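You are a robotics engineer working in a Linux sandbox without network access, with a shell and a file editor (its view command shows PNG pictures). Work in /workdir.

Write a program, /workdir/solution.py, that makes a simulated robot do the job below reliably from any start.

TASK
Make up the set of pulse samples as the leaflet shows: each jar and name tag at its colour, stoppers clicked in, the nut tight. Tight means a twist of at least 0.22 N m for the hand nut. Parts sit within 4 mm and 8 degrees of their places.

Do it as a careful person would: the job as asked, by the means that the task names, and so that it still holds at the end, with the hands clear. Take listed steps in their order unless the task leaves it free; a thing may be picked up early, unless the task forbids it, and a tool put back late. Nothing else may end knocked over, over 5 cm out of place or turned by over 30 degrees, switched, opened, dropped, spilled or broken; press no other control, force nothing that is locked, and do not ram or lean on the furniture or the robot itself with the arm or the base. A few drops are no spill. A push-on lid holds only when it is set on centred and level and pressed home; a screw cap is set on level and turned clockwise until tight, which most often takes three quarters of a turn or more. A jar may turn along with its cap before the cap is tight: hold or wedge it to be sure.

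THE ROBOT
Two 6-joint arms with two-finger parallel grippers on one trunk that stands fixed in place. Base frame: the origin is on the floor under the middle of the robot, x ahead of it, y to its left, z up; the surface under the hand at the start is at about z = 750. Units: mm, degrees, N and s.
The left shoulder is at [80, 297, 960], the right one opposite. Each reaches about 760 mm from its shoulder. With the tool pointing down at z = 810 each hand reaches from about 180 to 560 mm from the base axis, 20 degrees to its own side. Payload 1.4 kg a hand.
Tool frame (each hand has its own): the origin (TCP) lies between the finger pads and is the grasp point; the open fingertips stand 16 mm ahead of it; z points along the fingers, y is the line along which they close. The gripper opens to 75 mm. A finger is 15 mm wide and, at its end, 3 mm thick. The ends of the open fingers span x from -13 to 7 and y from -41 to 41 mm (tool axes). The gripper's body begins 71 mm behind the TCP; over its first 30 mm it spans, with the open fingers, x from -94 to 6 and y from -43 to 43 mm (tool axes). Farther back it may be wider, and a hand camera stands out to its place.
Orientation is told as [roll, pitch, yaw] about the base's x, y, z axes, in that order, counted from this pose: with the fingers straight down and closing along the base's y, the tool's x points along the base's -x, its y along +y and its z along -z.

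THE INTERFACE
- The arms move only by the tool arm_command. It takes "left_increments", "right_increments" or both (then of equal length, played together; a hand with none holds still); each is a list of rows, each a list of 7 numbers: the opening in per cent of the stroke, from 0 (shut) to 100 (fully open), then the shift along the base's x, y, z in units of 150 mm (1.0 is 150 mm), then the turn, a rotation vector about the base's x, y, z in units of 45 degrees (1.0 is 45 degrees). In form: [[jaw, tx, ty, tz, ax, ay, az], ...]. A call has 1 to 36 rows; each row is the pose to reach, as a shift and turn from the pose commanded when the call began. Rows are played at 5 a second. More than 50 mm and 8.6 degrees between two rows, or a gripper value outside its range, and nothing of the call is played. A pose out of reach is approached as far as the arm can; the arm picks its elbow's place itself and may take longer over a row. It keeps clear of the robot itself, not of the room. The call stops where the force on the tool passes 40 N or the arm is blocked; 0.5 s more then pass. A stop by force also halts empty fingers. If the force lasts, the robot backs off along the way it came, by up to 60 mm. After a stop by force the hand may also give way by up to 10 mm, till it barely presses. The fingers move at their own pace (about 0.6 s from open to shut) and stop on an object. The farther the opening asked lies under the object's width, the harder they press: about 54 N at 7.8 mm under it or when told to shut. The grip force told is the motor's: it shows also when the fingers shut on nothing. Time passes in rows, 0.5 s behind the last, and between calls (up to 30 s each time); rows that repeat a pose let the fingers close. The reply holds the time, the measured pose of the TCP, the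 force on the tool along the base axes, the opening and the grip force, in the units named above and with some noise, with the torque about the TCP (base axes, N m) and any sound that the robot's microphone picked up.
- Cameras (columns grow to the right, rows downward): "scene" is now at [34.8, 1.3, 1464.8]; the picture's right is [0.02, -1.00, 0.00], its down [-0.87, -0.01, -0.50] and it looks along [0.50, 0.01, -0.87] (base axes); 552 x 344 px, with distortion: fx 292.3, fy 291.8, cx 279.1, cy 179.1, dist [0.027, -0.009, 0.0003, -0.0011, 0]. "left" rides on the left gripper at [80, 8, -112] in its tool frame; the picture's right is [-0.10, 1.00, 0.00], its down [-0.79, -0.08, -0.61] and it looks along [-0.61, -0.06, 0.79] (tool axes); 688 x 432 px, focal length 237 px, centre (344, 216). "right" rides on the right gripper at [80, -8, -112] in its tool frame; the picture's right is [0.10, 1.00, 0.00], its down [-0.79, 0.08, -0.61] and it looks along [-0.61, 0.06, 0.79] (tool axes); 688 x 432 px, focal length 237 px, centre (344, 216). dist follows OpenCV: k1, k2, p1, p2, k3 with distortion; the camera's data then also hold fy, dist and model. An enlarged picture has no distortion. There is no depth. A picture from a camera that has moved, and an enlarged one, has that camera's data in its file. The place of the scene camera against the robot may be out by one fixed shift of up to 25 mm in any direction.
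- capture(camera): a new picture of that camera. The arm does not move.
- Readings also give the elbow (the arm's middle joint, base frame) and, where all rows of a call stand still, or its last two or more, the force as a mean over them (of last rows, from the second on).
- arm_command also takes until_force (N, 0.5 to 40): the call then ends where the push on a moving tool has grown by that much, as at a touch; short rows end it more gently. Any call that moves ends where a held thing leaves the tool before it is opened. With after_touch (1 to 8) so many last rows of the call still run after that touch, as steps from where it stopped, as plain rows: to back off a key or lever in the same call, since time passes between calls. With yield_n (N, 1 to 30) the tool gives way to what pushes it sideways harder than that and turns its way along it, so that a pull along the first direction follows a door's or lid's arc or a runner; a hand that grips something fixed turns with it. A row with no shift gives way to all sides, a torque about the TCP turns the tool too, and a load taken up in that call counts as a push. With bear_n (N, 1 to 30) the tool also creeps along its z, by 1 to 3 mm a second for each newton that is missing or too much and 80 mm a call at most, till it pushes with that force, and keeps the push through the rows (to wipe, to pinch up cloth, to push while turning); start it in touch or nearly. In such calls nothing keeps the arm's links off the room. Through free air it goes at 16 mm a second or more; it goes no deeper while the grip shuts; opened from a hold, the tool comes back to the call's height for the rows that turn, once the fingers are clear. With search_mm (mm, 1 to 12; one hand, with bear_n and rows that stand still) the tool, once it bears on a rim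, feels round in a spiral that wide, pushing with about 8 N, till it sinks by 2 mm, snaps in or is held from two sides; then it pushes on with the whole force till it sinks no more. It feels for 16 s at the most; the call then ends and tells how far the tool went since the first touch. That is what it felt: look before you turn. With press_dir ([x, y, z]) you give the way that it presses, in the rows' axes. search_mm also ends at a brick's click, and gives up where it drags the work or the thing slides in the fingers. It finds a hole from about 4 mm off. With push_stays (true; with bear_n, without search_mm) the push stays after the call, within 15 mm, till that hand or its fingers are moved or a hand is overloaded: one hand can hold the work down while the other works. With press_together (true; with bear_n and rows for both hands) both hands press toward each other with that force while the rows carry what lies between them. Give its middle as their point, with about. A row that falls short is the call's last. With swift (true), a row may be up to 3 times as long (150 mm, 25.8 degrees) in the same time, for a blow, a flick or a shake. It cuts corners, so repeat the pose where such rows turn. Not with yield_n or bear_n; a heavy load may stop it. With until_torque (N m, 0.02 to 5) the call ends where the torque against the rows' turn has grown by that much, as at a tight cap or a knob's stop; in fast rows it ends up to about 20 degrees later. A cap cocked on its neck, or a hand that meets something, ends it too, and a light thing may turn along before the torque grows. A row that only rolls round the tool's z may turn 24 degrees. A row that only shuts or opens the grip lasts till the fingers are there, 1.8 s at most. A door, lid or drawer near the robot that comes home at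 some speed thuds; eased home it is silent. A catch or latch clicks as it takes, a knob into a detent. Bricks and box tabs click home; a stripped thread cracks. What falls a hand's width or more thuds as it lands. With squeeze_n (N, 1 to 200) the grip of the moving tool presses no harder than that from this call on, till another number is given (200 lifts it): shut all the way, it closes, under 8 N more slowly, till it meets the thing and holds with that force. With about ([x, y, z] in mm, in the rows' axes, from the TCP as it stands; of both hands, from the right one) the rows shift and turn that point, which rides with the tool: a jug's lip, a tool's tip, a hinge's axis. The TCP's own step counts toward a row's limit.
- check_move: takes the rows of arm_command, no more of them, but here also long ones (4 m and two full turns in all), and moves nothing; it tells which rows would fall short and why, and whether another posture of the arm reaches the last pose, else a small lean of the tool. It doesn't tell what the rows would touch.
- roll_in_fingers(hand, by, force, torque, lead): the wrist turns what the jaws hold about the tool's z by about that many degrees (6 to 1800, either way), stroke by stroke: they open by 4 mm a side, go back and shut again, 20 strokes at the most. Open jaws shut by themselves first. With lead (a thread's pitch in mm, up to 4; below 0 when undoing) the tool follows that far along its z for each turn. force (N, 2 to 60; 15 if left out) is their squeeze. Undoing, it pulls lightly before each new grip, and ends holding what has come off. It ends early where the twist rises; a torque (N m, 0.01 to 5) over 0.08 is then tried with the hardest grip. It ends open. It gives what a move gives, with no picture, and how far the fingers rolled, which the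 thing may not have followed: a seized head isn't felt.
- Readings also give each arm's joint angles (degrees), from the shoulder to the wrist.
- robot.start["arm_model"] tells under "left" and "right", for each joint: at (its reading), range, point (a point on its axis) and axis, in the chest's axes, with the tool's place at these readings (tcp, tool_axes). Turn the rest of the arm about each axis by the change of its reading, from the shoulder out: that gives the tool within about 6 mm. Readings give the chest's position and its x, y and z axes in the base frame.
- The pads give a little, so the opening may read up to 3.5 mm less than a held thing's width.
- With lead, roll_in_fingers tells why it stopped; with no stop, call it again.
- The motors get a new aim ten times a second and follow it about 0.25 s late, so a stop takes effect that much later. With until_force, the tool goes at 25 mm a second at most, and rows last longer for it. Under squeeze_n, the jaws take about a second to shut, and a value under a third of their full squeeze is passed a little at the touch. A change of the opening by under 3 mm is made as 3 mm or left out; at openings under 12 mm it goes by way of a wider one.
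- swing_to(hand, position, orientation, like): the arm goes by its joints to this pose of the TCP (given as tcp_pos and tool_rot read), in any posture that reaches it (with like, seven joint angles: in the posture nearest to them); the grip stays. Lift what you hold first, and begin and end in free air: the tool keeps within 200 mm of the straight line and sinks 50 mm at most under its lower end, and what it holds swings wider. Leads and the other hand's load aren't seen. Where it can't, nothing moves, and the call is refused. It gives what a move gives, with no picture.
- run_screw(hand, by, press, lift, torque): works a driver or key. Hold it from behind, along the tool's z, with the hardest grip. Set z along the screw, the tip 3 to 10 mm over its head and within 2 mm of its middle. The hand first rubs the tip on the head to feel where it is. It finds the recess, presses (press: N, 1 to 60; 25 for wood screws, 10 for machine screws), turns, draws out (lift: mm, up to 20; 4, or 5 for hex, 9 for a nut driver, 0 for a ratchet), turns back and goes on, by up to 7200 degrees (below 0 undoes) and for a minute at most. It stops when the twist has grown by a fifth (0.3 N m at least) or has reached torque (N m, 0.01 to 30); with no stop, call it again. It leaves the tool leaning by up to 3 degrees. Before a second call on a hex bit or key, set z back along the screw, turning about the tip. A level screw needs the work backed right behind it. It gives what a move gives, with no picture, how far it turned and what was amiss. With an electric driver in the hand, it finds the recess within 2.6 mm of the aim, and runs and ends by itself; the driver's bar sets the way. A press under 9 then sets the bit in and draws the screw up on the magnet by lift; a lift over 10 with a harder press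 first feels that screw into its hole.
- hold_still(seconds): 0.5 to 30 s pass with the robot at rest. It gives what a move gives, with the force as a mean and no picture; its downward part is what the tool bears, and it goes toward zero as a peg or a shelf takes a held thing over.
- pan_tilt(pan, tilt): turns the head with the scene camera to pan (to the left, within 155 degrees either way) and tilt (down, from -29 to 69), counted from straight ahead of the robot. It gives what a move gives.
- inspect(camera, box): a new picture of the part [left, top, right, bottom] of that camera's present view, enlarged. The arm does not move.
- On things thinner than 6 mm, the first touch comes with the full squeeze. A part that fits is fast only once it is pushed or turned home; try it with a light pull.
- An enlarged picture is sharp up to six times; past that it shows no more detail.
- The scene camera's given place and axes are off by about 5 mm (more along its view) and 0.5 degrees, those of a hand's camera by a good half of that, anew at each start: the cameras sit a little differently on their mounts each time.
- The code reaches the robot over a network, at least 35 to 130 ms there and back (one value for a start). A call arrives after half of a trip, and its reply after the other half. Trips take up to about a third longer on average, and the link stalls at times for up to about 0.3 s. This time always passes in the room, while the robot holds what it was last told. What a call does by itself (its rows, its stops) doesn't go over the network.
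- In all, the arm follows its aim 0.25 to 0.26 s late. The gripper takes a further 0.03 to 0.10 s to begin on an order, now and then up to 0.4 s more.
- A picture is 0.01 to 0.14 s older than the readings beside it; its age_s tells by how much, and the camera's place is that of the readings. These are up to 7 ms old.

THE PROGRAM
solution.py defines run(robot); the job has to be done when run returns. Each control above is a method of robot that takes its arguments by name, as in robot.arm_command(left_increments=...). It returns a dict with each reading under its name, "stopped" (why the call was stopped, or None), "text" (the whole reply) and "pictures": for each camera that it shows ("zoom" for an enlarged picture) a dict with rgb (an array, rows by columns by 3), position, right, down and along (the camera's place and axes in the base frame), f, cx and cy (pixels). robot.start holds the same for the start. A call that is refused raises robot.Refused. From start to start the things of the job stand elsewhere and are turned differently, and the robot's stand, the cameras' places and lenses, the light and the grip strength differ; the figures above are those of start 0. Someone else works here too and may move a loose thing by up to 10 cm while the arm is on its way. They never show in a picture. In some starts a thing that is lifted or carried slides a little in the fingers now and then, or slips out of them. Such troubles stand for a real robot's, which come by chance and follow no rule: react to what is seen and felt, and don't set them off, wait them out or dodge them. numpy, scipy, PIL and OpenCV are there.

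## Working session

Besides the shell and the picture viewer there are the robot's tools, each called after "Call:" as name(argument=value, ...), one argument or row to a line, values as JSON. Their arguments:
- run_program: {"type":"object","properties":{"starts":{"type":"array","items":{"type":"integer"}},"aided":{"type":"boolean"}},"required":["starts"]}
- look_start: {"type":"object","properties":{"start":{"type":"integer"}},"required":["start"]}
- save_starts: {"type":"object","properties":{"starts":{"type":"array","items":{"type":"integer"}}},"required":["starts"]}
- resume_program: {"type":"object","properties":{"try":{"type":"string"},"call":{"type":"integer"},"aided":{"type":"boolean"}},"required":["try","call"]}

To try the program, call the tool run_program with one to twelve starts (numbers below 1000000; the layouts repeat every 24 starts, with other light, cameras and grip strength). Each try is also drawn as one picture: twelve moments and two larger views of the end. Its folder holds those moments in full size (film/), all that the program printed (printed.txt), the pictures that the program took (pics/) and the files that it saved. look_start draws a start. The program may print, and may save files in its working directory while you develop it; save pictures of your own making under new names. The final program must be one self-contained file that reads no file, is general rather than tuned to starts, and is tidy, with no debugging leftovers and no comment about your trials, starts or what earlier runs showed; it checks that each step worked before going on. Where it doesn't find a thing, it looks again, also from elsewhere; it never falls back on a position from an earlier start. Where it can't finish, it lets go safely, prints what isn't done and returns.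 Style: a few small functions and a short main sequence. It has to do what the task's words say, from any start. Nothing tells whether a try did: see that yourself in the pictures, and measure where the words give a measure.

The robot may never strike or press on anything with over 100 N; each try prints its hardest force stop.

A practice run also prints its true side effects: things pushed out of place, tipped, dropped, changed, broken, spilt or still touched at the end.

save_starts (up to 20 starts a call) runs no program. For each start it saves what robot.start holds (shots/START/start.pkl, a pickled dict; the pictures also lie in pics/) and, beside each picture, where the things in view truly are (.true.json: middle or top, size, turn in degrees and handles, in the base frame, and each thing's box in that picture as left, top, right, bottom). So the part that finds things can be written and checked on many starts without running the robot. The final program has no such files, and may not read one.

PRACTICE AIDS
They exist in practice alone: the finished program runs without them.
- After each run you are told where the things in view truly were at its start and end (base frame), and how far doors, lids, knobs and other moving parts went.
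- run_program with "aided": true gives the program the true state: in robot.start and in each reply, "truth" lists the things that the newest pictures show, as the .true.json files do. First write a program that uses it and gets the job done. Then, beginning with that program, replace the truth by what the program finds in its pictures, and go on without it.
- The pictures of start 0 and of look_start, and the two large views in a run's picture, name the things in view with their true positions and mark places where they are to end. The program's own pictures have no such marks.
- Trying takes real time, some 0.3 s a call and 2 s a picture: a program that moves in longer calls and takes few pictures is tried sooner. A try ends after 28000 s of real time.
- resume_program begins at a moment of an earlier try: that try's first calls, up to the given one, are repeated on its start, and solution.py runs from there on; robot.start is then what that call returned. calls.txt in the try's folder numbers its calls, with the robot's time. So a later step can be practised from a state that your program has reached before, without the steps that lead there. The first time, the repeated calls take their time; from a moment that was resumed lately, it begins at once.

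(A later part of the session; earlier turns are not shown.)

Call:
run_program(
  starts=[24,25,26,27,28,29,30,31,32,33,34,35],
  aided=true,
)

```text
start 24: the program ran to its end; ended at 4 s after 11 calls; force stops 0; side effects: none; picture: runs/010_start24/film.png
truly, at the start (base frame, mm): black sample jar middle [562.0, 396.0, 781.0], turned -13.0 degrees; black name tag middle [535.0, 73.0, 772.0], turned -100.0 degrees; red sample jar middle [294.0, 300.0, 781.0], turned 163.0 degrees; red name tag middle [543.0, -168.0, 772.0], turned -86.0 degrees; green sample jar middle [560.0, 317.0, 781.0], turned -130.0 degrees; green name tag middle [546.0, 138.0, 772.0], turned -100.0 degrees; yellow sample jar middle [604.0, 558.0, 781.0], turned 9.0 degrees; yellow name tag middle [557.0, 203.0, 772.0], turned -100.0 degrees; white sample jar middle [454.0, 320.0, 781.0], turned -173.0 degrees; white name tag middle [533.0, -36.0, 772.0], turned -86.0 degrees; orange sample jar middle [395.0, 412.0, 781.0], turned -101.0 degrees; orange name tag middle [538.0, -102.0, 772.0], turned -86.0 degrees; keeper bar middle [621.0, 18.0, 769.0], turned -90.0 degrees; small stopper middle [404.0, -270.0, 765.0], turned 65.0 degrees; small stopper middle [408.0, -339.0, 765.0], turned 80.0 degrees; small stopper middle [481.0, -323.0, 765.0], turned 33.0 degrees
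truly, at the end (base frame, mm): black sample jar middle [562.0, 396.0, 781.0], turned -13.0 degrees; black name tag middle [535.0, 73.0, 772.0], turned -100.0 degrees; red sample jar middle [294.0, 300.0, 781.0], turned 163.0 degrees; red name tag middle [543.0, -168.0, 772.0], turned -86.0 degrees; green sample jar middle [560.0, 317.0, 781.0], turned -130.0 degrees; green name tag middle [546.0, 138.0, 772.0], turned -100.0 degrees; yellow sample jar middle [604.0, 558.0, 781.0], turned 9.0 degrees; yellow name tag middle [557.0, 203.0, 772.0], turned -100.0 degrees; white sample jar middle [454.0, 320.0, 781.0], turned -173.0 degrees; white name tag middle [533.0, -36.0, 772.0], turned -86.0 degrees; orange sample jar middle [395.0, 412.0, 781.0], turned -101.0 degrees; orange name tag middle [538.0, -102.0, 772.0], turned -86.0 degrees; keeper bar middle [621.0, 18.0, 769.0], turned -90.0 degrees; small stopper middle [404.0, -270.0, 765.0], turned 65.0 degrees; small stopper middle [408.0, -339.0, 765.0], turned 80.0 degrees; small stopper middle [481.0, -323.0, 765.0], turned 33.0 degrees
tray [462.87  40.52 769.5 ] -0.022863502450093214 shift [ 5.86  3.46 -3.78] [-0.46  0.29 -0.16]

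start 25: the program ran to its end; ended at 4 s after 11 calls; force stops 0; side effects: none; picture: runs/010_start25/film.png
truly, at the start (base frame, mm): black sample jar middle [431.0, 472.0, 781.0], turned -164.0 degrees; black name tag middle [539.0, 151.0, 772.0], turned -92.0 degrees; red sample jar middle [314.0, 271.0, 781.0], turned -141.0 degrees; red name tag middle [546.0, -96.0, 772.0], turned -89.0 degrees; green sample jar middle [464.0, 398.0, 781.0], turned -153.0 degrees; green name tag middle [542.0, 217.0, 772.0], turned -92.0 degrees; yellow sample jar middle [599.0, 534.0, 781.0], turned 170.0 degrees; yellow name tag middle [544.0, 283.0, 772.0], turned -92.0 degrees; white sample jar middle [326.0, 441.0, 781.0], turned -118.0 degrees; white name tag middle [545.0, 36.0, 772.0], turned -89.0 degrees; orange sample jar middle [290.0, 527.0, 781.0], turned -27.0 degrees; orange name tag middle [545.0, -30.0, 772.0], turned -89.0 degrees; keeper bar middle [613.0, 15.0, 769.0], turned -89.0 degrees; small stopper middle [297.0, -299.0, 765.0], turned 50.0 degrees; small stopper middle [472.0, -304.0, 765.0], turned -13.0 degrees; small stopper middle [354.0, -198.0, 765.0], turned 165.0 degrees
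truly, at the end (base frame, mm): black sample jar middle [431.0, 472.0, 781.0], turned -164.0 degrees; black name tag middle [539.0, 151.0, 772.0], turned -92.0 degrees; red sample jar middle [314.0, 271.0, 781.0], turned -141.0 degrees; red name tag middle [546.0, -96.0, 772.0], turned -89.0 degrees; green sample jar middle [464.0, 398.0, 781.0], turned -153.0 degrees; green name tag middle [542.0, 217.0, 772.0], turned -92.0 degrees; yellow sample jar middle [599.0, 534.0, 781.0], turned 170.0 degrees; yellow name tag middle [544.0, 283.0, 772.0], turned -92.0 degrees; white sample jar middle [326.0, 441.0, 781.0], turned -118.0 degrees; white name tag middle [545.0, 36.0, 772.0], turned -89.0 degrees; orange sample jar middle [290.0, 527.0, 781.0], turned -27.0 degrees; orange name tag middle [545.0, -30.0, 772.0], turned -89.0 degrees; keeper bar middle [613.0, 15.0, 769.0], turned -89.0 degrees; small stopper middle [297.0, -299.0, 765.0], turned 50.0 degrees; small stopper middle [472.0, -304.0, 765.0], turned -13.0 degrees; small stopper middle [354.0, -198.0, 765.0], turned 165.0 degrees
tray [469.66  76.98 769.5 ] 0.3606347813080767 shift [ 6.52  1.01 -5.88] [-0.55 -0.05  0.03]

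start 26: the program ran to its end; ended at 4 s after 11 calls; force stops 0; side effects: none; picture: runs/010_start26/film.png
truly, at the start (base frame, mm): black sample jar middle [486.0, 386.0, 781.0], turned -95.0 degrees; black name tag middle [545.0, 86.0, 772.0], turned -90.0 degrees; red sample jar middle [344.0, 157.0, 781.0], turned -127.0 degrees; red name tag middle [559.0, -167.0, 772.0], turned -84.0 degrees; green sample jar middle [408.0, 316.0, 781.0], turned -152.0 degrees; green name tag middle [545.0, 152.0, 772.0], turned -90.0 degrees; yellow sample jar middle [415.0, 392.0, 781.0], turned 156.0 degrees; yellow name tag middle [545.0, 218.0, 772.0], turned -90.0 degrees; white sample jar middle [312.0, 387.0, 781.0], turned 34.0 degrees; white name tag middle [546.0, -35.0, 772.0], turned -84.0 degrees; orange sample jar middle [514.0, 455.0, 781.0], turned -160.0 degrees; orange name tag middle [552.0, -101.0, 772.0], turned -84.0 degrees; keeper bar middle [629.0, 19.0, 769.0], turned -88.0 degrees; small stopper middle [360.0, -326.0, 765.0], turned 166.0 degrees; small stopper middle [314.0, -449.0, 765.0], turned 53.0 degrees; small stopper middle [385.0, -248.0, 765.0], turned 76.0 degrees
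truly, at the end (base frame, mm): black sample jar middle [486.0, 386.0, 781.0], turned -95.0 degrees; black name tag middle [545.0, 86.0, 772.0], turned -90.0 degrees; red sample jar middle [344.0, 157.0, 781.0], turned -127.0 degrees; red name tag middle [559.0, -167.0, 772.0], turned -84.0 degrees; green sample jar middle [408.0, 316.0, 781.0], turned -152.0 degrees; green name tag middle [545.0, 152.0, 772.0], turned -90.0 degrees; yellow sample jar middle [415.0, 392.0, 781.0], turned 156.0 degrees; yellow name tag middle [545.0, 218.0, 772.0], turned -90.0 degrees; white sample jar middle [312.0, 387.0, 781.0], turned 34.0 degrees; white name tag middle [546.0, -35.0, 772.0], turned -84.0 degrees; orange sample jar middle [514.0, 455.0, 781.0], turned -160.0 degrees; orange name tag middle [552.0, -101.0, 772.0], turned -84.0 degrees; keeper bar middle [629.0, 19.0, 769.0], turned -88.0 degrees; small stopper middle [360.0, -326.0, 765.0], turned 166.0 degrees; small stopper middle [314.0, -449.0, 765.0], turned 53.0 degrees; small stopper middle [385.0, -248.0, 765.0], turned 76.0 degrees
tray [456.64  38.98 769.5 ] 0.1366740088275597 shift [ 4.06  2.49 -9.09] [-0.37  0.13 -0.08]

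start 27: the program ran to its end; ended at 4 s after 11 calls; force stops 0; side effects: none; picture: runs/010_start27/film.png
truly, at the start (base frame, mm): black sample jar middle [504.0, 417.0, 781.0], turned 171.0 degrees; black name tag middle [556.0, 69.0, 772.0], turned -84.0 degrees; red sample jar middle [297.0, 254.0, 781.0], turned 33.0 degrees; red name tag middle [542.0, -185.0, 772.0], turned -91.0 degrees; green sample jar middle [480.0, 343.0, 781.0], turned -167.0 degrees; green name tag middle [550.0, 135.0, 772.0], turned -84.0 degrees; yellow sample jar middle [615.0, 443.0, 781.0], turned -89.0 degrees; yellow name tag middle [543.0, 200.0, 772.0], turned -84.0 degrees; white sample jar middle [391.0, 414.0, 781.0], turned -23.0 degrees; white name tag middle [545.0, -53.0, 772.0], turned -91.0 degrees; orange sample jar middle [302.0, 422.0, 781.0], turned 147.0 degrees; orange name tag middle [544.0, -119.0, 772.0], turned -91.0 degrees; keeper bar middle [654.0, 24.0, 769.0], turned -92.0 degrees; small stopper middle [401.0, -238.0, 765.0], turned 10.0 degrees; small stopper middle [403.0, -422.0, 765.0], turned -85.0 degrees; small stopper middle [485.0, -330.0, 765.0], turned 67.0 degrees
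truly, at the end (base frame, mm): black sample jar middle [504.0, 417.0, 781.0], turned 171.0 degrees; black name tag middle [556.0, 69.0, 772.0], turned -84.0 degrees; red sample jar middle [297.0, 254.0, 781.0], turned 33.0 degrees; red name tag middle [542.0, -185.0, 772.0], turned -91.0 degrees; green sample jar middle [480.0, 343.0, 781.0], turned -167.0 degrees; green name tag middle [550.0, 135.0, 772.0], turned -84.0 degrees; yellow sample jar middle [615.0, 443.0, 781.0], turned -89.0 degrees; yellow name tag middle [543.0, 200.0, 772.0], turned -84.0 degrees; white sample jar middle [391.0, 414.0, 781.0], turned -23.0 degrees; white name tag middle [545.0, -53.0, 772.0], turned -91.0 degrees; orange sample jar middle [302.0, 422.0, 781.0], turned 147.0 degrees; orange name tag middle [544.0, -119.0, 772.0], turned -91.0 degrees; keeper bar middle [654.0, 24.0, 769.0], turned -92.0 degrees; small stopper middle [401.0, -238.0, 765.0], turned 10.0 degrees; small stopper middle [403.0, -422.0, 765.0], turned -85.0 degrees; small stopper middle [485.0, -330.0, 765.0], turned 67.0 degrees
tray [466.81  25.31 769.5 ] 0.26290109557897307 shift [ 2.81  0.9  -5.71] [-0.24  0.02 -0.01]

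start 28: the program ran to its end; ended at 4 s after 11 calls; force stops 0; side effects: none; picture: runs/010_start28/film.png
truly, at the start (base frame, mm): black sample jar middle [434.0, 487.0, 781.0], turned -80.0 degrees; black name tag middle [550.0, 173.0, 772.0], turned -93.0 degrees; red sample jar middle [354.0, 362.0, 781.0], turned 156.0 degrees; red name tag middle [539.0, -94.0, 772.0], turned -95.0 degrees; green sample jar middle [505.0, 442.0, 781.0], turned -111.0 degrees; green name tag middle [554.0, 238.0, 772.0], turned -93.0 degrees; yellow sample jar middle [604.0, 549.0, 781.0], turned 88.0 degrees; yellow name tag middle [558.0, 304.0, 772.0], turned -93.0 degrees; white sample jar middle [327.0, 476.0, 781.0], turned 150.0 degrees; white name tag middle [552.0, 37.0, 772.0], turned -95.0 degrees; orange sample jar middle [374.0, 625.0, 781.0], turned -28.0 degrees; orange name tag middle [546.0, -29.0, 772.0], turned -95.0 degrees; keeper bar middle [623.0, 123.0, 769.0], turned -91.0 degrees; small stopper middle [386.0, -229.0, 765.0], turned -88.0 degrees; small stopper middle [416.0, -361.0, 765.0], turned 112.0 degrees; small stopper middle [514.0, -231.0, 765.0], turned 157.0 degrees
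truly, at the end (base frame, mm): black sample jar middle [434.0, 487.0, 781.0], turned -80.0 degrees; black name tag middle [550.0, 173.0, 772.0], turned -93.0 degrees; red sample jar middle [354.0, 362.0, 781.0], turned 156.0 degrees; red name tag middle [539.0, -94.0, 772.0], turned -95.0 degrees; green sample jar middle [505.0, 442.0, 781.0], turned -111.0 degrees; green name tag middle [554.0, 238.0, 772.0], turned -93.0 degrees; yellow sample jar middle [604.0, 549.0, 781.0], turned 88.0 degrees; yellow name tag middle [558.0, 304.0, 772.0], turned -93.0 degrees; white sample jar middle [327.0, 476.0, 781.0], turned 150.0 degrees; white name tag middle [552.0, 37.0, 772.0], turned -95.0 degrees; orange sample jar middle [374.0, 625.0, 781.0], turned -28.0 degrees; orange name tag middle [546.0, -29.0, 772.0], turned -95.0 degrees; keeper bar middle [623.0, 123.0, 769.0], turned -91.0 degrees; small stopper middle [386.0, -229.0, 765.0], turned -88.0 degrees; small stopper middle [416.0, -361.0, 765.0], turned 112.0 degrees; small stopper middle [514.0, -231.0, 765.0], turned 157.0 degrees
tray [458.1  137.93 769.5 ] 0.2959685288869741 shift [ -7.53   0.52 -12.16] [ 0.61  0.13 -0.08]

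start 29: the program ran to its end; ended at 5 s after 11 calls; force stops 0; side effects: none; picture: runs/010_start29/film.png
truly, at the start (base frame, mm): black sample jar middle [495.0, 351.0, 781.0], turned -167.0 degrees; black name tag middle [545.0, 19.0, 772.0], turned -87.0 degrees; red sample jar middle [217.0, 179.0, 781.0], turned -129.0 degrees; red name tag middle [559.0, -224.0, 772.0], turned -87.0 degrees; green sample jar middle [494.0, 274.0, 781.0], turned -174.0 degrees; green name tag middle [542.0, 84.0, 772.0], turned -87.0 degrees; yellow sample jar middle [460.0, 473.0, 781.0], turned 62.0 degrees; yellow name tag middle [538.0, 150.0, 772.0], turned -87.0 degrees; white sample jar middle [417.0, 300.0, 781.0], turned -133.0 degrees; white name tag middle [552.0, -92.0, 772.0], turned -87.0 degrees; orange sample jar middle [279.0, 380.0, 781.0], turned -7.0 degrees; orange name tag middle [555.0, -158.0, 772.0], turned -87.0 degrees; keeper bar middle [626.0, -27.0, 769.0], turned -87.0 degrees; small stopper middle [593.0, -309.0, 765.0], turned -139.0 degrees; small stopper middle [429.0, -372.0, 765.0], turned 109.0 degrees; small stopper middle [366.0, -315.0, 765.0], turned 72.0 degrees
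truly, at the end (base frame, mm): black sample jar middle [495.0, 351.0, 781.0], turned -167.0 degrees; black name tag middle [545.0, 19.0, 772.0], turned -87.0 degrees; red sample jar middle [217.0, 179.0, 781.0], turned -129.0 degrees; red name tag middle [559.0, -224.0, 772.0], turned -87.0 degrees; green sample jar middle [494.0, 274.0, 781.0], turned -174.0 degrees; green name tag middle [542.0, 84.0, 772.0], turned -87.0 degrees; yellow sample jar middle [460.0, 473.0, 781.0], turned 62.0 degrees; yellow name tag middle [538.0, 150.0, 772.0], turned -87.0 degrees; white sample jar middle [417.0, 300.0, 781.0], turned -133.0 degrees; white name tag middle [552.0, -92.0, 772.0], turned -87.0 degrees; orange sample jar middle [279.0, 380.0, 781.0], turned -7.0 degrees; orange name tag middle [555.0, -158.0, 772.0], turned -87.0 degrees; keeper bar middle [626.0, -27.0, 769.0], turned -87.0 degrees; small stopper middle [593.0, -309.0, 765.0], turned -139.0 degrees; small stopper middle [429.0, -372.0, 765.0], turned 109.0 degrees; small stopper middle [366.0, -315.0, 765.0], turned 72.0 degrees
tray [459.77  -7.05 769.5 ] -0.2057736657921527 shift [  1.98   3.96 -20.08] [-0.18  0.29 -0.15]

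start 30: the program ran to its end; ended at 5 s after 11 calls; force stops 0; side effects: none; picture: runs/010_start30/film.png
truly, at the start (base frame, mm): black sample jar middle [534.0, 375.0, 781.0], turned -5.0 degrees; black name tag middle [547.0, 91.0, 772.0], turned -93.0 degrees; red sample jar middle [301.0, 219.0, 781.0], turned -96.0 degrees; red name tag middle [556.0, -177.0, 772.0], turned -91.0 degrees; green sample jar middle [464.0, 323.0, 781.0], turned -76.0 degrees; green name tag middle [551.0, 157.0, 772.0], turned -93.0 degrees; yellow sample jar middle [648.0, 483.0, 781.0], turned 111.0 degrees; yellow name tag middle [555.0, 223.0, 772.0], turned -93.0 degrees; white sample jar middle [385.0, 318.0, 781.0], turned -30.0 degrees; white name tag middle [559.0, -45.0, 772.0], turned -91.0 degrees; orange sample jar middle [391.0, 494.0, 781.0], turned 162.0 degrees; orange name tag middle [557.0, -111.0, 772.0], turned -91.0 degrees; keeper bar middle [645.0, -9.0, 769.0], turned -93.0 degrees; small stopper middle [312.0, -299.0, 765.0], turned -76.0 degrees; small stopper middle [445.0, -523.0, 765.0], turned -112.0 degrees; small stopper middle [554.0, -282.0, 765.0], turned -125.0 degrees
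truly, at the end (base frame, mm): black sample jar middle [534.0, 375.0, 781.0], turned -5.0 degrees; black name tag middle [547.0, 91.0, 772.0], turned -93.0 degrees; red sample jar middle [301.0, 219.0, 781.0], turned -96.0 degrees; red name tag middle [556.0, -177.0, 772.0], turned -91.0 degrees; green sample jar middle [464.0, 323.0, 781.0], turned -76.0 degrees; green name tag middle [551.0, 157.0, 772.0], turned -93.0 degrees; yellow sample jar middle [648.0, 483.0, 781.0], turned 111.0 degrees; yellow name tag middle [555.0, 223.0, 772.0], turned -93.0 degrees; white sample jar middle [385.0, 318.0, 781.0], turned -30.0 degrees; white name tag middle [559.0, -45.0, 772.0], turned -91.0 degrees; orange sample jar middle [391.0, 494.0, 781.0], turned 162.0 degrees; orange name tag middle [557.0, -111.0, 772.0], turned -91.0 degrees; keeper bar middle [645.0, -9.0, 769.0], turned -93.0 degrees; small stopper middle [312.0, -299.0, 765.0], turned -76.0 degrees; small stopper middle [445.0, -523.0, 765.0], turned -112.0 degrees; small stopper middle [554.0, -282.0, 765.0], turned -125.0 degrees
tray [460.05  16.1  769.5 ] -0.3104406066816986 shift [ 7.4  -1.82 -6.98] [-0.61 -0.15  0.09]

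start 31: the program ran to its end; ended at 4 s after 11 calls; force stops 0; side effects: none; picture: runs/010_start31/film.png
truly, at the start (base frame, mm): black sample jar middle [576.0, 281.0, 781.0], turned -179.0 degrees; black name tag middle [531.0, -34.0, 772.0], turned -89.0 degrees; red sample jar middle [326.0, 172.0, 781.0], turned -77.0 degrees; red name tag middle [532.0, -254.0, 772.0], turned -91.0 degrees; green sample jar middle [428.0, 198.0, 781.0], turned -179.0 degrees; green name tag middle [530.0, 32.0, 772.0], turned -89.0 degrees; yellow sample jar middle [552.0, 384.0, 781.0], turned -85.0 degrees; yellow name tag middle [530.0, 98.0, 772.0], turned -89.0 degrees; white sample jar middle [406.0, 274.0, 781.0], turned -111.0 degrees; white name tag middle [535.0, -122.0, 772.0], turned -91.0 degrees; orange sample jar middle [312.0, 305.0, 781.0], turned -8.0 degrees; orange name tag middle [533.0, -188.0, 772.0], turned -91.0 degrees; keeper bar middle [606.0, -8.0, 769.0], turned -91.0 degrees; small stopper middle [319.0, -288.0, 765.0], turned 161.0 degrees; small stopper middle [300.0, -470.0, 765.0], turned -43.0 degrees; small stopper middle [354.0, -399.0, 765.0], turned -143.0 degrees
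truly, at the end (base frame, mm): black sample jar middle [576.0, 281.0, 781.0], turned -179.0 degrees; black name tag middle [531.0, -34.0, 772.0], turned -89.0 degrees; red sample jar middle [326.0, 172.0, 781.0], turned -77.0 degrees; red name tag middle [532.0, -254.0, 772.0], turned -91.0 degrees; green sample jar middle [428.0, 198.0, 781.0], turned -179.0 degrees; green name tag middle [530.0, 32.0, 772.0], turned -89.0 degrees; yellow sample jar middle [552.0, 384.0, 781.0], turned -85.0 degrees; yellow name tag middle [530.0, 98.0, 772.0], turned -89.0 degrees; white sample jar middle [406.0, 274.0, 781.0], turned -111.0 degrees; white name tag middle [535.0, -122.0, 772.0], turned -91.0 degrees; orange sample jar middle [312.0, 305.0, 781.0], turned -8.0 degrees; orange name tag middle [533.0, -188.0, 772.0], turned -91.0 degrees; keeper bar middle [606.0, -8.0, 769.0], turned -91.0 degrees; small stopper middle [319.0, -288.0, 765.0], turned 161.0 degrees; small stopper middle [300.0, -470.0, 765.0], turned -43.0 degrees; small stopper middle [354.0, -399.0, 765.0], turned -143.0 degrees
tray [475.04 -59.55 769.5 ] -0.3194827954940073 shift [6.   6.76 2.53] [-0.4   0.55 -0.3 ]

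start 32: the program ran to its end; ended at 4 s after 11 calls; force stops 0; side effects: none; picture: runs/010_start32/film.png
truly, at the start (base frame, mm): black sample jar middle [469.0, 442.0, 781.0], turned -71.0 degrees; black name tag middle [543.0, 133.0, 772.0], turned -90.0 degrees; red sample jar middle [329.0, 247.0, 781.0], turned -93.0 degrees; red name tag middle [547.0, -144.0, 772.0], turned -90.0 degrees; green sample jar middle [542.0, 373.0, 781.0], turned -169.0 degrees; green name tag middle [544.0, 199.0, 772.0], turned -90.0 degrees; yellow sample jar middle [564.0, 531.0, 781.0], turned -58.0 degrees; yellow name tag middle [544.0, 265.0, 772.0], turned -90.0 degrees; white sample jar middle [261.0, 397.0, 781.0], turned 42.0 degrees; white name tag middle [547.0, -12.0, 772.0], turned -90.0 degrees; orange sample jar middle [397.0, 592.0, 781.0], turned 42.0 degrees; orange name tag middle [547.0, -78.0, 772.0], turned -90.0 degrees; keeper bar middle [625.0, -26.0, 769.0], turned -91.0 degrees; small stopper middle [387.0, -270.0, 765.0], turned 1.0 degrees; small stopper middle [404.0, -373.0, 765.0], turned 168.0 degrees; small stopper middle [509.0, -275.0, 765.0], turned -23.0 degrees
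truly, at the end (base frame, mm): black sample jar middle [469.0, 442.0, 781.0], turned -71.0 degrees; black name tag middle [543.0, 133.0, 772.0], turned -90.0 degrees; red sample jar middle [329.0, 247.0, 781.0], turned -93.0 degrees; red name tag middle [547.0, -144.0, 772.0], turned -90.0 degrees; green sample jar middle [542.0, 373.0, 781.0], turned -169.0 degrees; green name tag middle [544.0, 199.0, 772.0], turned -90.0 degrees; yellow sample jar middle [564.0, 531.0, 781.0], turned -58.0 degrees; yellow name tag middle [544.0, 265.0, 772.0], turned -90.0 degrees; white sample jar middle [261.0, 397.0, 781.0], turned 42.0 degrees; white name tag middle [547.0, -12.0, 772.0], turned -90.0 degrees; orange sample jar middle [397.0, 592.0, 781.0], turned 42.0 degrees; orange name tag middle [547.0, -78.0, 772.0], turned -90.0 degrees; keeper bar middle [625.0, -26.0, 769.0], turned -91.0 degrees; small stopper middle [387.0, -270.0, 765.0], turned 1.0 degrees; small stopper middle [404.0, -373.0, 765.0], turned 168.0 degrees; small stopper middle [509.0, -275.0, 765.0], turned -23.0 degrees
tray [457.4   73.81 769.5 ] -0.10327187916102064 shift [ -0.05   2.69 -19.39] [-0.02  0.19 -0.13]

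start 33: the program ran to its end; ended at 4 s after 11 calls; force stops 0; side effects: none; picture: runs/010_start33/film.png
truly, at the start (base frame, mm): black sample jar middle [468.0, 325.0, 781.0], turned -173.0 degrees; black name tag middle [540.0, 40.0, 772.0], turned -95.0 degrees; red sample jar middle [349.0, 130.0, 781.0], turned 159.0 degrees; red name tag middle [545.0, -195.0, 772.0], turned -90.0 degrees; green sample jar middle [481.0, 257.0, 781.0], turned -178.0 degrees; green name tag middle [546.0, 106.0, 772.0], turned -95.0 degrees; yellow sample jar middle [573.0, 498.0, 781.0], turned 44.0 degrees; yellow name tag middle [551.0, 171.0, 772.0], turned -95.0 degrees; white sample jar middle [324.0, 365.0, 781.0], turned -18.0 degrees; white name tag middle [545.0, -63.0, 772.0], turned -90.0 degrees; orange sample jar middle [418.0, 508.0, 781.0], turned 158.0 degrees; orange name tag middle [545.0, -129.0, 772.0], turned -90.0 degrees; keeper bar middle [625.0, -57.0, 769.0], turned -86.0 degrees; small stopper middle [355.0, -345.0, 765.0], turned 21.0 degrees; small stopper middle [276.0, -439.0, 765.0], turned 180.0 degrees; small stopper middle [448.0, -326.0, 765.0], turned 7.0 degrees
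truly, at the end (base frame, mm): black sample jar middle [468.0, 325.0, 781.0], turned -173.0 degrees; black name tag middle [540.0, 40.0, 772.0], turned -95.0 degrees; red sample jar middle [349.0, 130.0, 781.0], turned 159.0 degrees; red name tag middle [545.0, -195.0, 772.0], turned -90.0 degrees; green sample jar middle [481.0, 257.0, 781.0], turned -178.0 degrees; green name tag middle [546.0, 106.0, 772.0], turned -95.0 degrees; yellow sample jar middle [573.0, 498.0, 781.0], turned 44.0 degrees; yellow name tag middle [551.0, 171.0, 772.0], turned -95.0 degrees; white sample jar middle [324.0, 365.0, 781.0], turned -18.0 degrees; white name tag middle [545.0, -63.0, 772.0], turned -90.0 degrees; orange sample jar middle [418.0, 508.0, 781.0], turned 158.0 degrees; orange name tag middle [545.0, -129.0, 772.0], turned -90.0 degrees; keeper bar middle [625.0, -57.0, 769.0], turned -86.0 degrees; small stopper middle [355.0, -345.0, 765.0], turned 21.0 degrees; small stopper middle [276.0, -439.0, 765.0], turned 180.0 degrees; small stopper middle [448.0, -326.0, 765.0], turned 7.0 degrees
tray [472.03 -14.72 769.5 ] 0.4199816212267609 shift [  1.76   2.74 -14.79] [-0.16  0.2  -0.11]

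start 34: the program ran to its end; ended at 3 s after 11 calls; force stops 0; side effects: none; picture: runs/010_start34/film.png
truly, at the start (base frame, mm): black sample jar middle [532.0, 436.0, 781.0], turned 122.0 degrees; black name tag middle [535.0, 103.0, 772.0], turned -98.0 degrees; red sample jar middle [318.0, 285.0, 781.0], turned -32.0 degrees; red name tag middle [556.0, -161.0, 772.0], turned -83.0 degrees; green sample jar middle [448.0, 320.0, 781.0], turned -32.0 degrees; green name tag middle [544.0, 169.0, 772.0], turned -98.0 degrees; yellow sample jar middle [583.0, 560.0, 781.0], turned 68.0 degrees; yellow name tag middle [553.0, 234.0, 772.0], turned -98.0 degrees; white sample jar middle [339.0, 371.0, 781.0], turned 121.0 degrees; white name tag middle [541.0, -30.0, 772.0], turned -83.0 degrees; orange sample jar middle [453.0, 533.0, 781.0], turned -26.0 degrees; orange name tag middle [549.0, -95.0, 772.0], turned -83.0 degrees; keeper bar middle [629.0, 48.0, 769.0], turned -92.0 degrees; small stopper middle [318.0, -375.0, 765.0], turned -158.0 degrees; small stopper middle [424.0, -548.0, 765.0], turned 27.0 degrees; small stopper middle [485.0, -338.0, 765.0], turned 165.0 degrees
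truly, at the end (base frame, mm): black sample jar middle [532.0, 436.0, 781.0], turned 122.0 degrees; black name tag middle [535.0, 103.0, 772.0], turned -98.0 degrees; red sample jar middle [318.0, 285.0, 781.0], turned -32.0 degrees; red name tag middle [556.0, -161.0, 772.0], turned -83.0 degrees; green sample jar middle [448.0, 320.0, 781.0], turned -32.0 degrees; green name tag middle [544.0, 169.0, 772.0], turned -98.0 degrees; yellow sample jar middle [583.0, 560.0, 781.0], turned 68.0 degrees; yellow name tag middle [553.0, 234.0, 772.0], turned -98.0 degrees; white sample jar middle [339.0, 371.0, 781.0], turned 121.0 degrees; white name tag middle [541.0, -30.0, 772.0], turned -83.0 degrees; orange sample jar middle [453.0, 533.0, 781.0], turned -26.0 degrees; orange name tag middle [549.0, -95.0, 772.0], turned -83.0 degrees; keeper bar middle [629.0, 48.0, 769.0], turned -92.0 degrees; small stopper middle [318.0, -375.0, 765.0], turned -158.0 degrees; small stopper middle [424.0, -548.0, 765.0], turned 27.0 degrees; small stopper middle [485.0, -338.0, 765.0], turned 165.0 degrees
tray [466.57  35.39 769.5 ] 0.17371667739084803 shift [-0.27 -0.21 -4.23] [ 0.02 -0.02  0.01]

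start 35: the program ran to its end; ended at 5 s after 11 calls; force stops 0; side effects: none; picture: runs/010_start35/film.png
truly, at the start (base frame, mm): black name tag middle [537.0, 159.0, 772.0], turned -90.0 degrees; red sample jar middle [322.0, 300.0, 781.0], turned 121.0 degrees; red name tag middle [547.0, -79.0, 772.0], turned -94.0 degrees; green sample jar middle [521.0, 425.0, 781.0], turned -160.0 degrees; green name tag middle [537.0, 225.0, 772.0], turned -90.0 degrees; yellow sample jar middle [493.0, 614.0, 781.0], turned 111.0 degrees; yellow name tag middle [538.0, 291.0, 772.0], turned -90.0 degrees; white sample jar middle [400.0, 462.0, 781.0], turned 30.0 degrees; white name tag middle [557.0, 53.0, 772.0], turned -94.0 degrees; orange sample jar middle [332.0, 595.0, 781.0], turned 78.0 degrees; orange name tag middle [552.0, -13.0, 772.0], turned -94.0 degrees; keeper bar middle [650.0, 64.0, 769.0], turned -87.0 degrees; small stopper middle [267.0, -212.0, 765.0], turned 16.0 degrees; small stopper middle [366.0, -283.0, 765.0], turned -33.0 degrees; small stopper middle [450.0, -247.0, 765.0], turned -73.0 degrees; small stopper middle [487.0, -325.0, 765.0], turned -40.0 degrees
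truly, at the end (base frame, mm): black sample jar middle [543.0, 516.0, 781.0], turned 143.0 degrees; black name tag middle [537.0, 159.0, 772.0], turned -90.0 degrees; red sample jar middle [322.0, 300.0, 781.0], turned 121.0 degrees; red name tag middle [547.0, -79.0, 772.0], turned -94.0 degrees; green sample jar middle [521.0, 425.0, 781.0], turned -160.0 degrees; green name tag middle [537.0, 225.0, 772.0], turned -90.0 degrees; yellow sample jar middle [493.0, 614.0, 781.0], turned 111.0 degrees; yellow name tag middle [538.0, 291.0, 772.0], turned -90.0 degrees; white sample jar middle [400.0, 462.0, 781.0], turned 30.0 degrees; white name tag middle [557.0, 53.0, 772.0], turned -94.0 degrees; orange sample jar middle [332.0, 595.0, 781.0], turned 78.0 degrees; orange name tag middle [552.0, -13.0, 772.0], turned -94.0 degrees; keeper bar middle [650.0, 64.0, 769.0], turned -87.0 degrees; small stopper middle [267.0, -212.0, 765.0], turned 16.0 degrees; small stopper middle [366.0, -283.0, 765.0], turned -33.0 degrees; small stopper middle [450.0, -247.0, 765.0], turned -73.0 degrees
tray [460.48 132.78 769.5 ] -0.290313625122734 shift [-1.56  3.96 -8.92] [ 0.05  0.31 -0.16]
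```

```bash
cd /workdir; ls runs
```

```text
003_start0
004_start0
005_start0
006_start0
007_start0
008_start0
009_start0
009_start13
010_start24
010_start25
010_start26
010_start27
010_start28
010_start29
010_start30
010_start31
010_start32
010_start33
010_start34
010_start35
```

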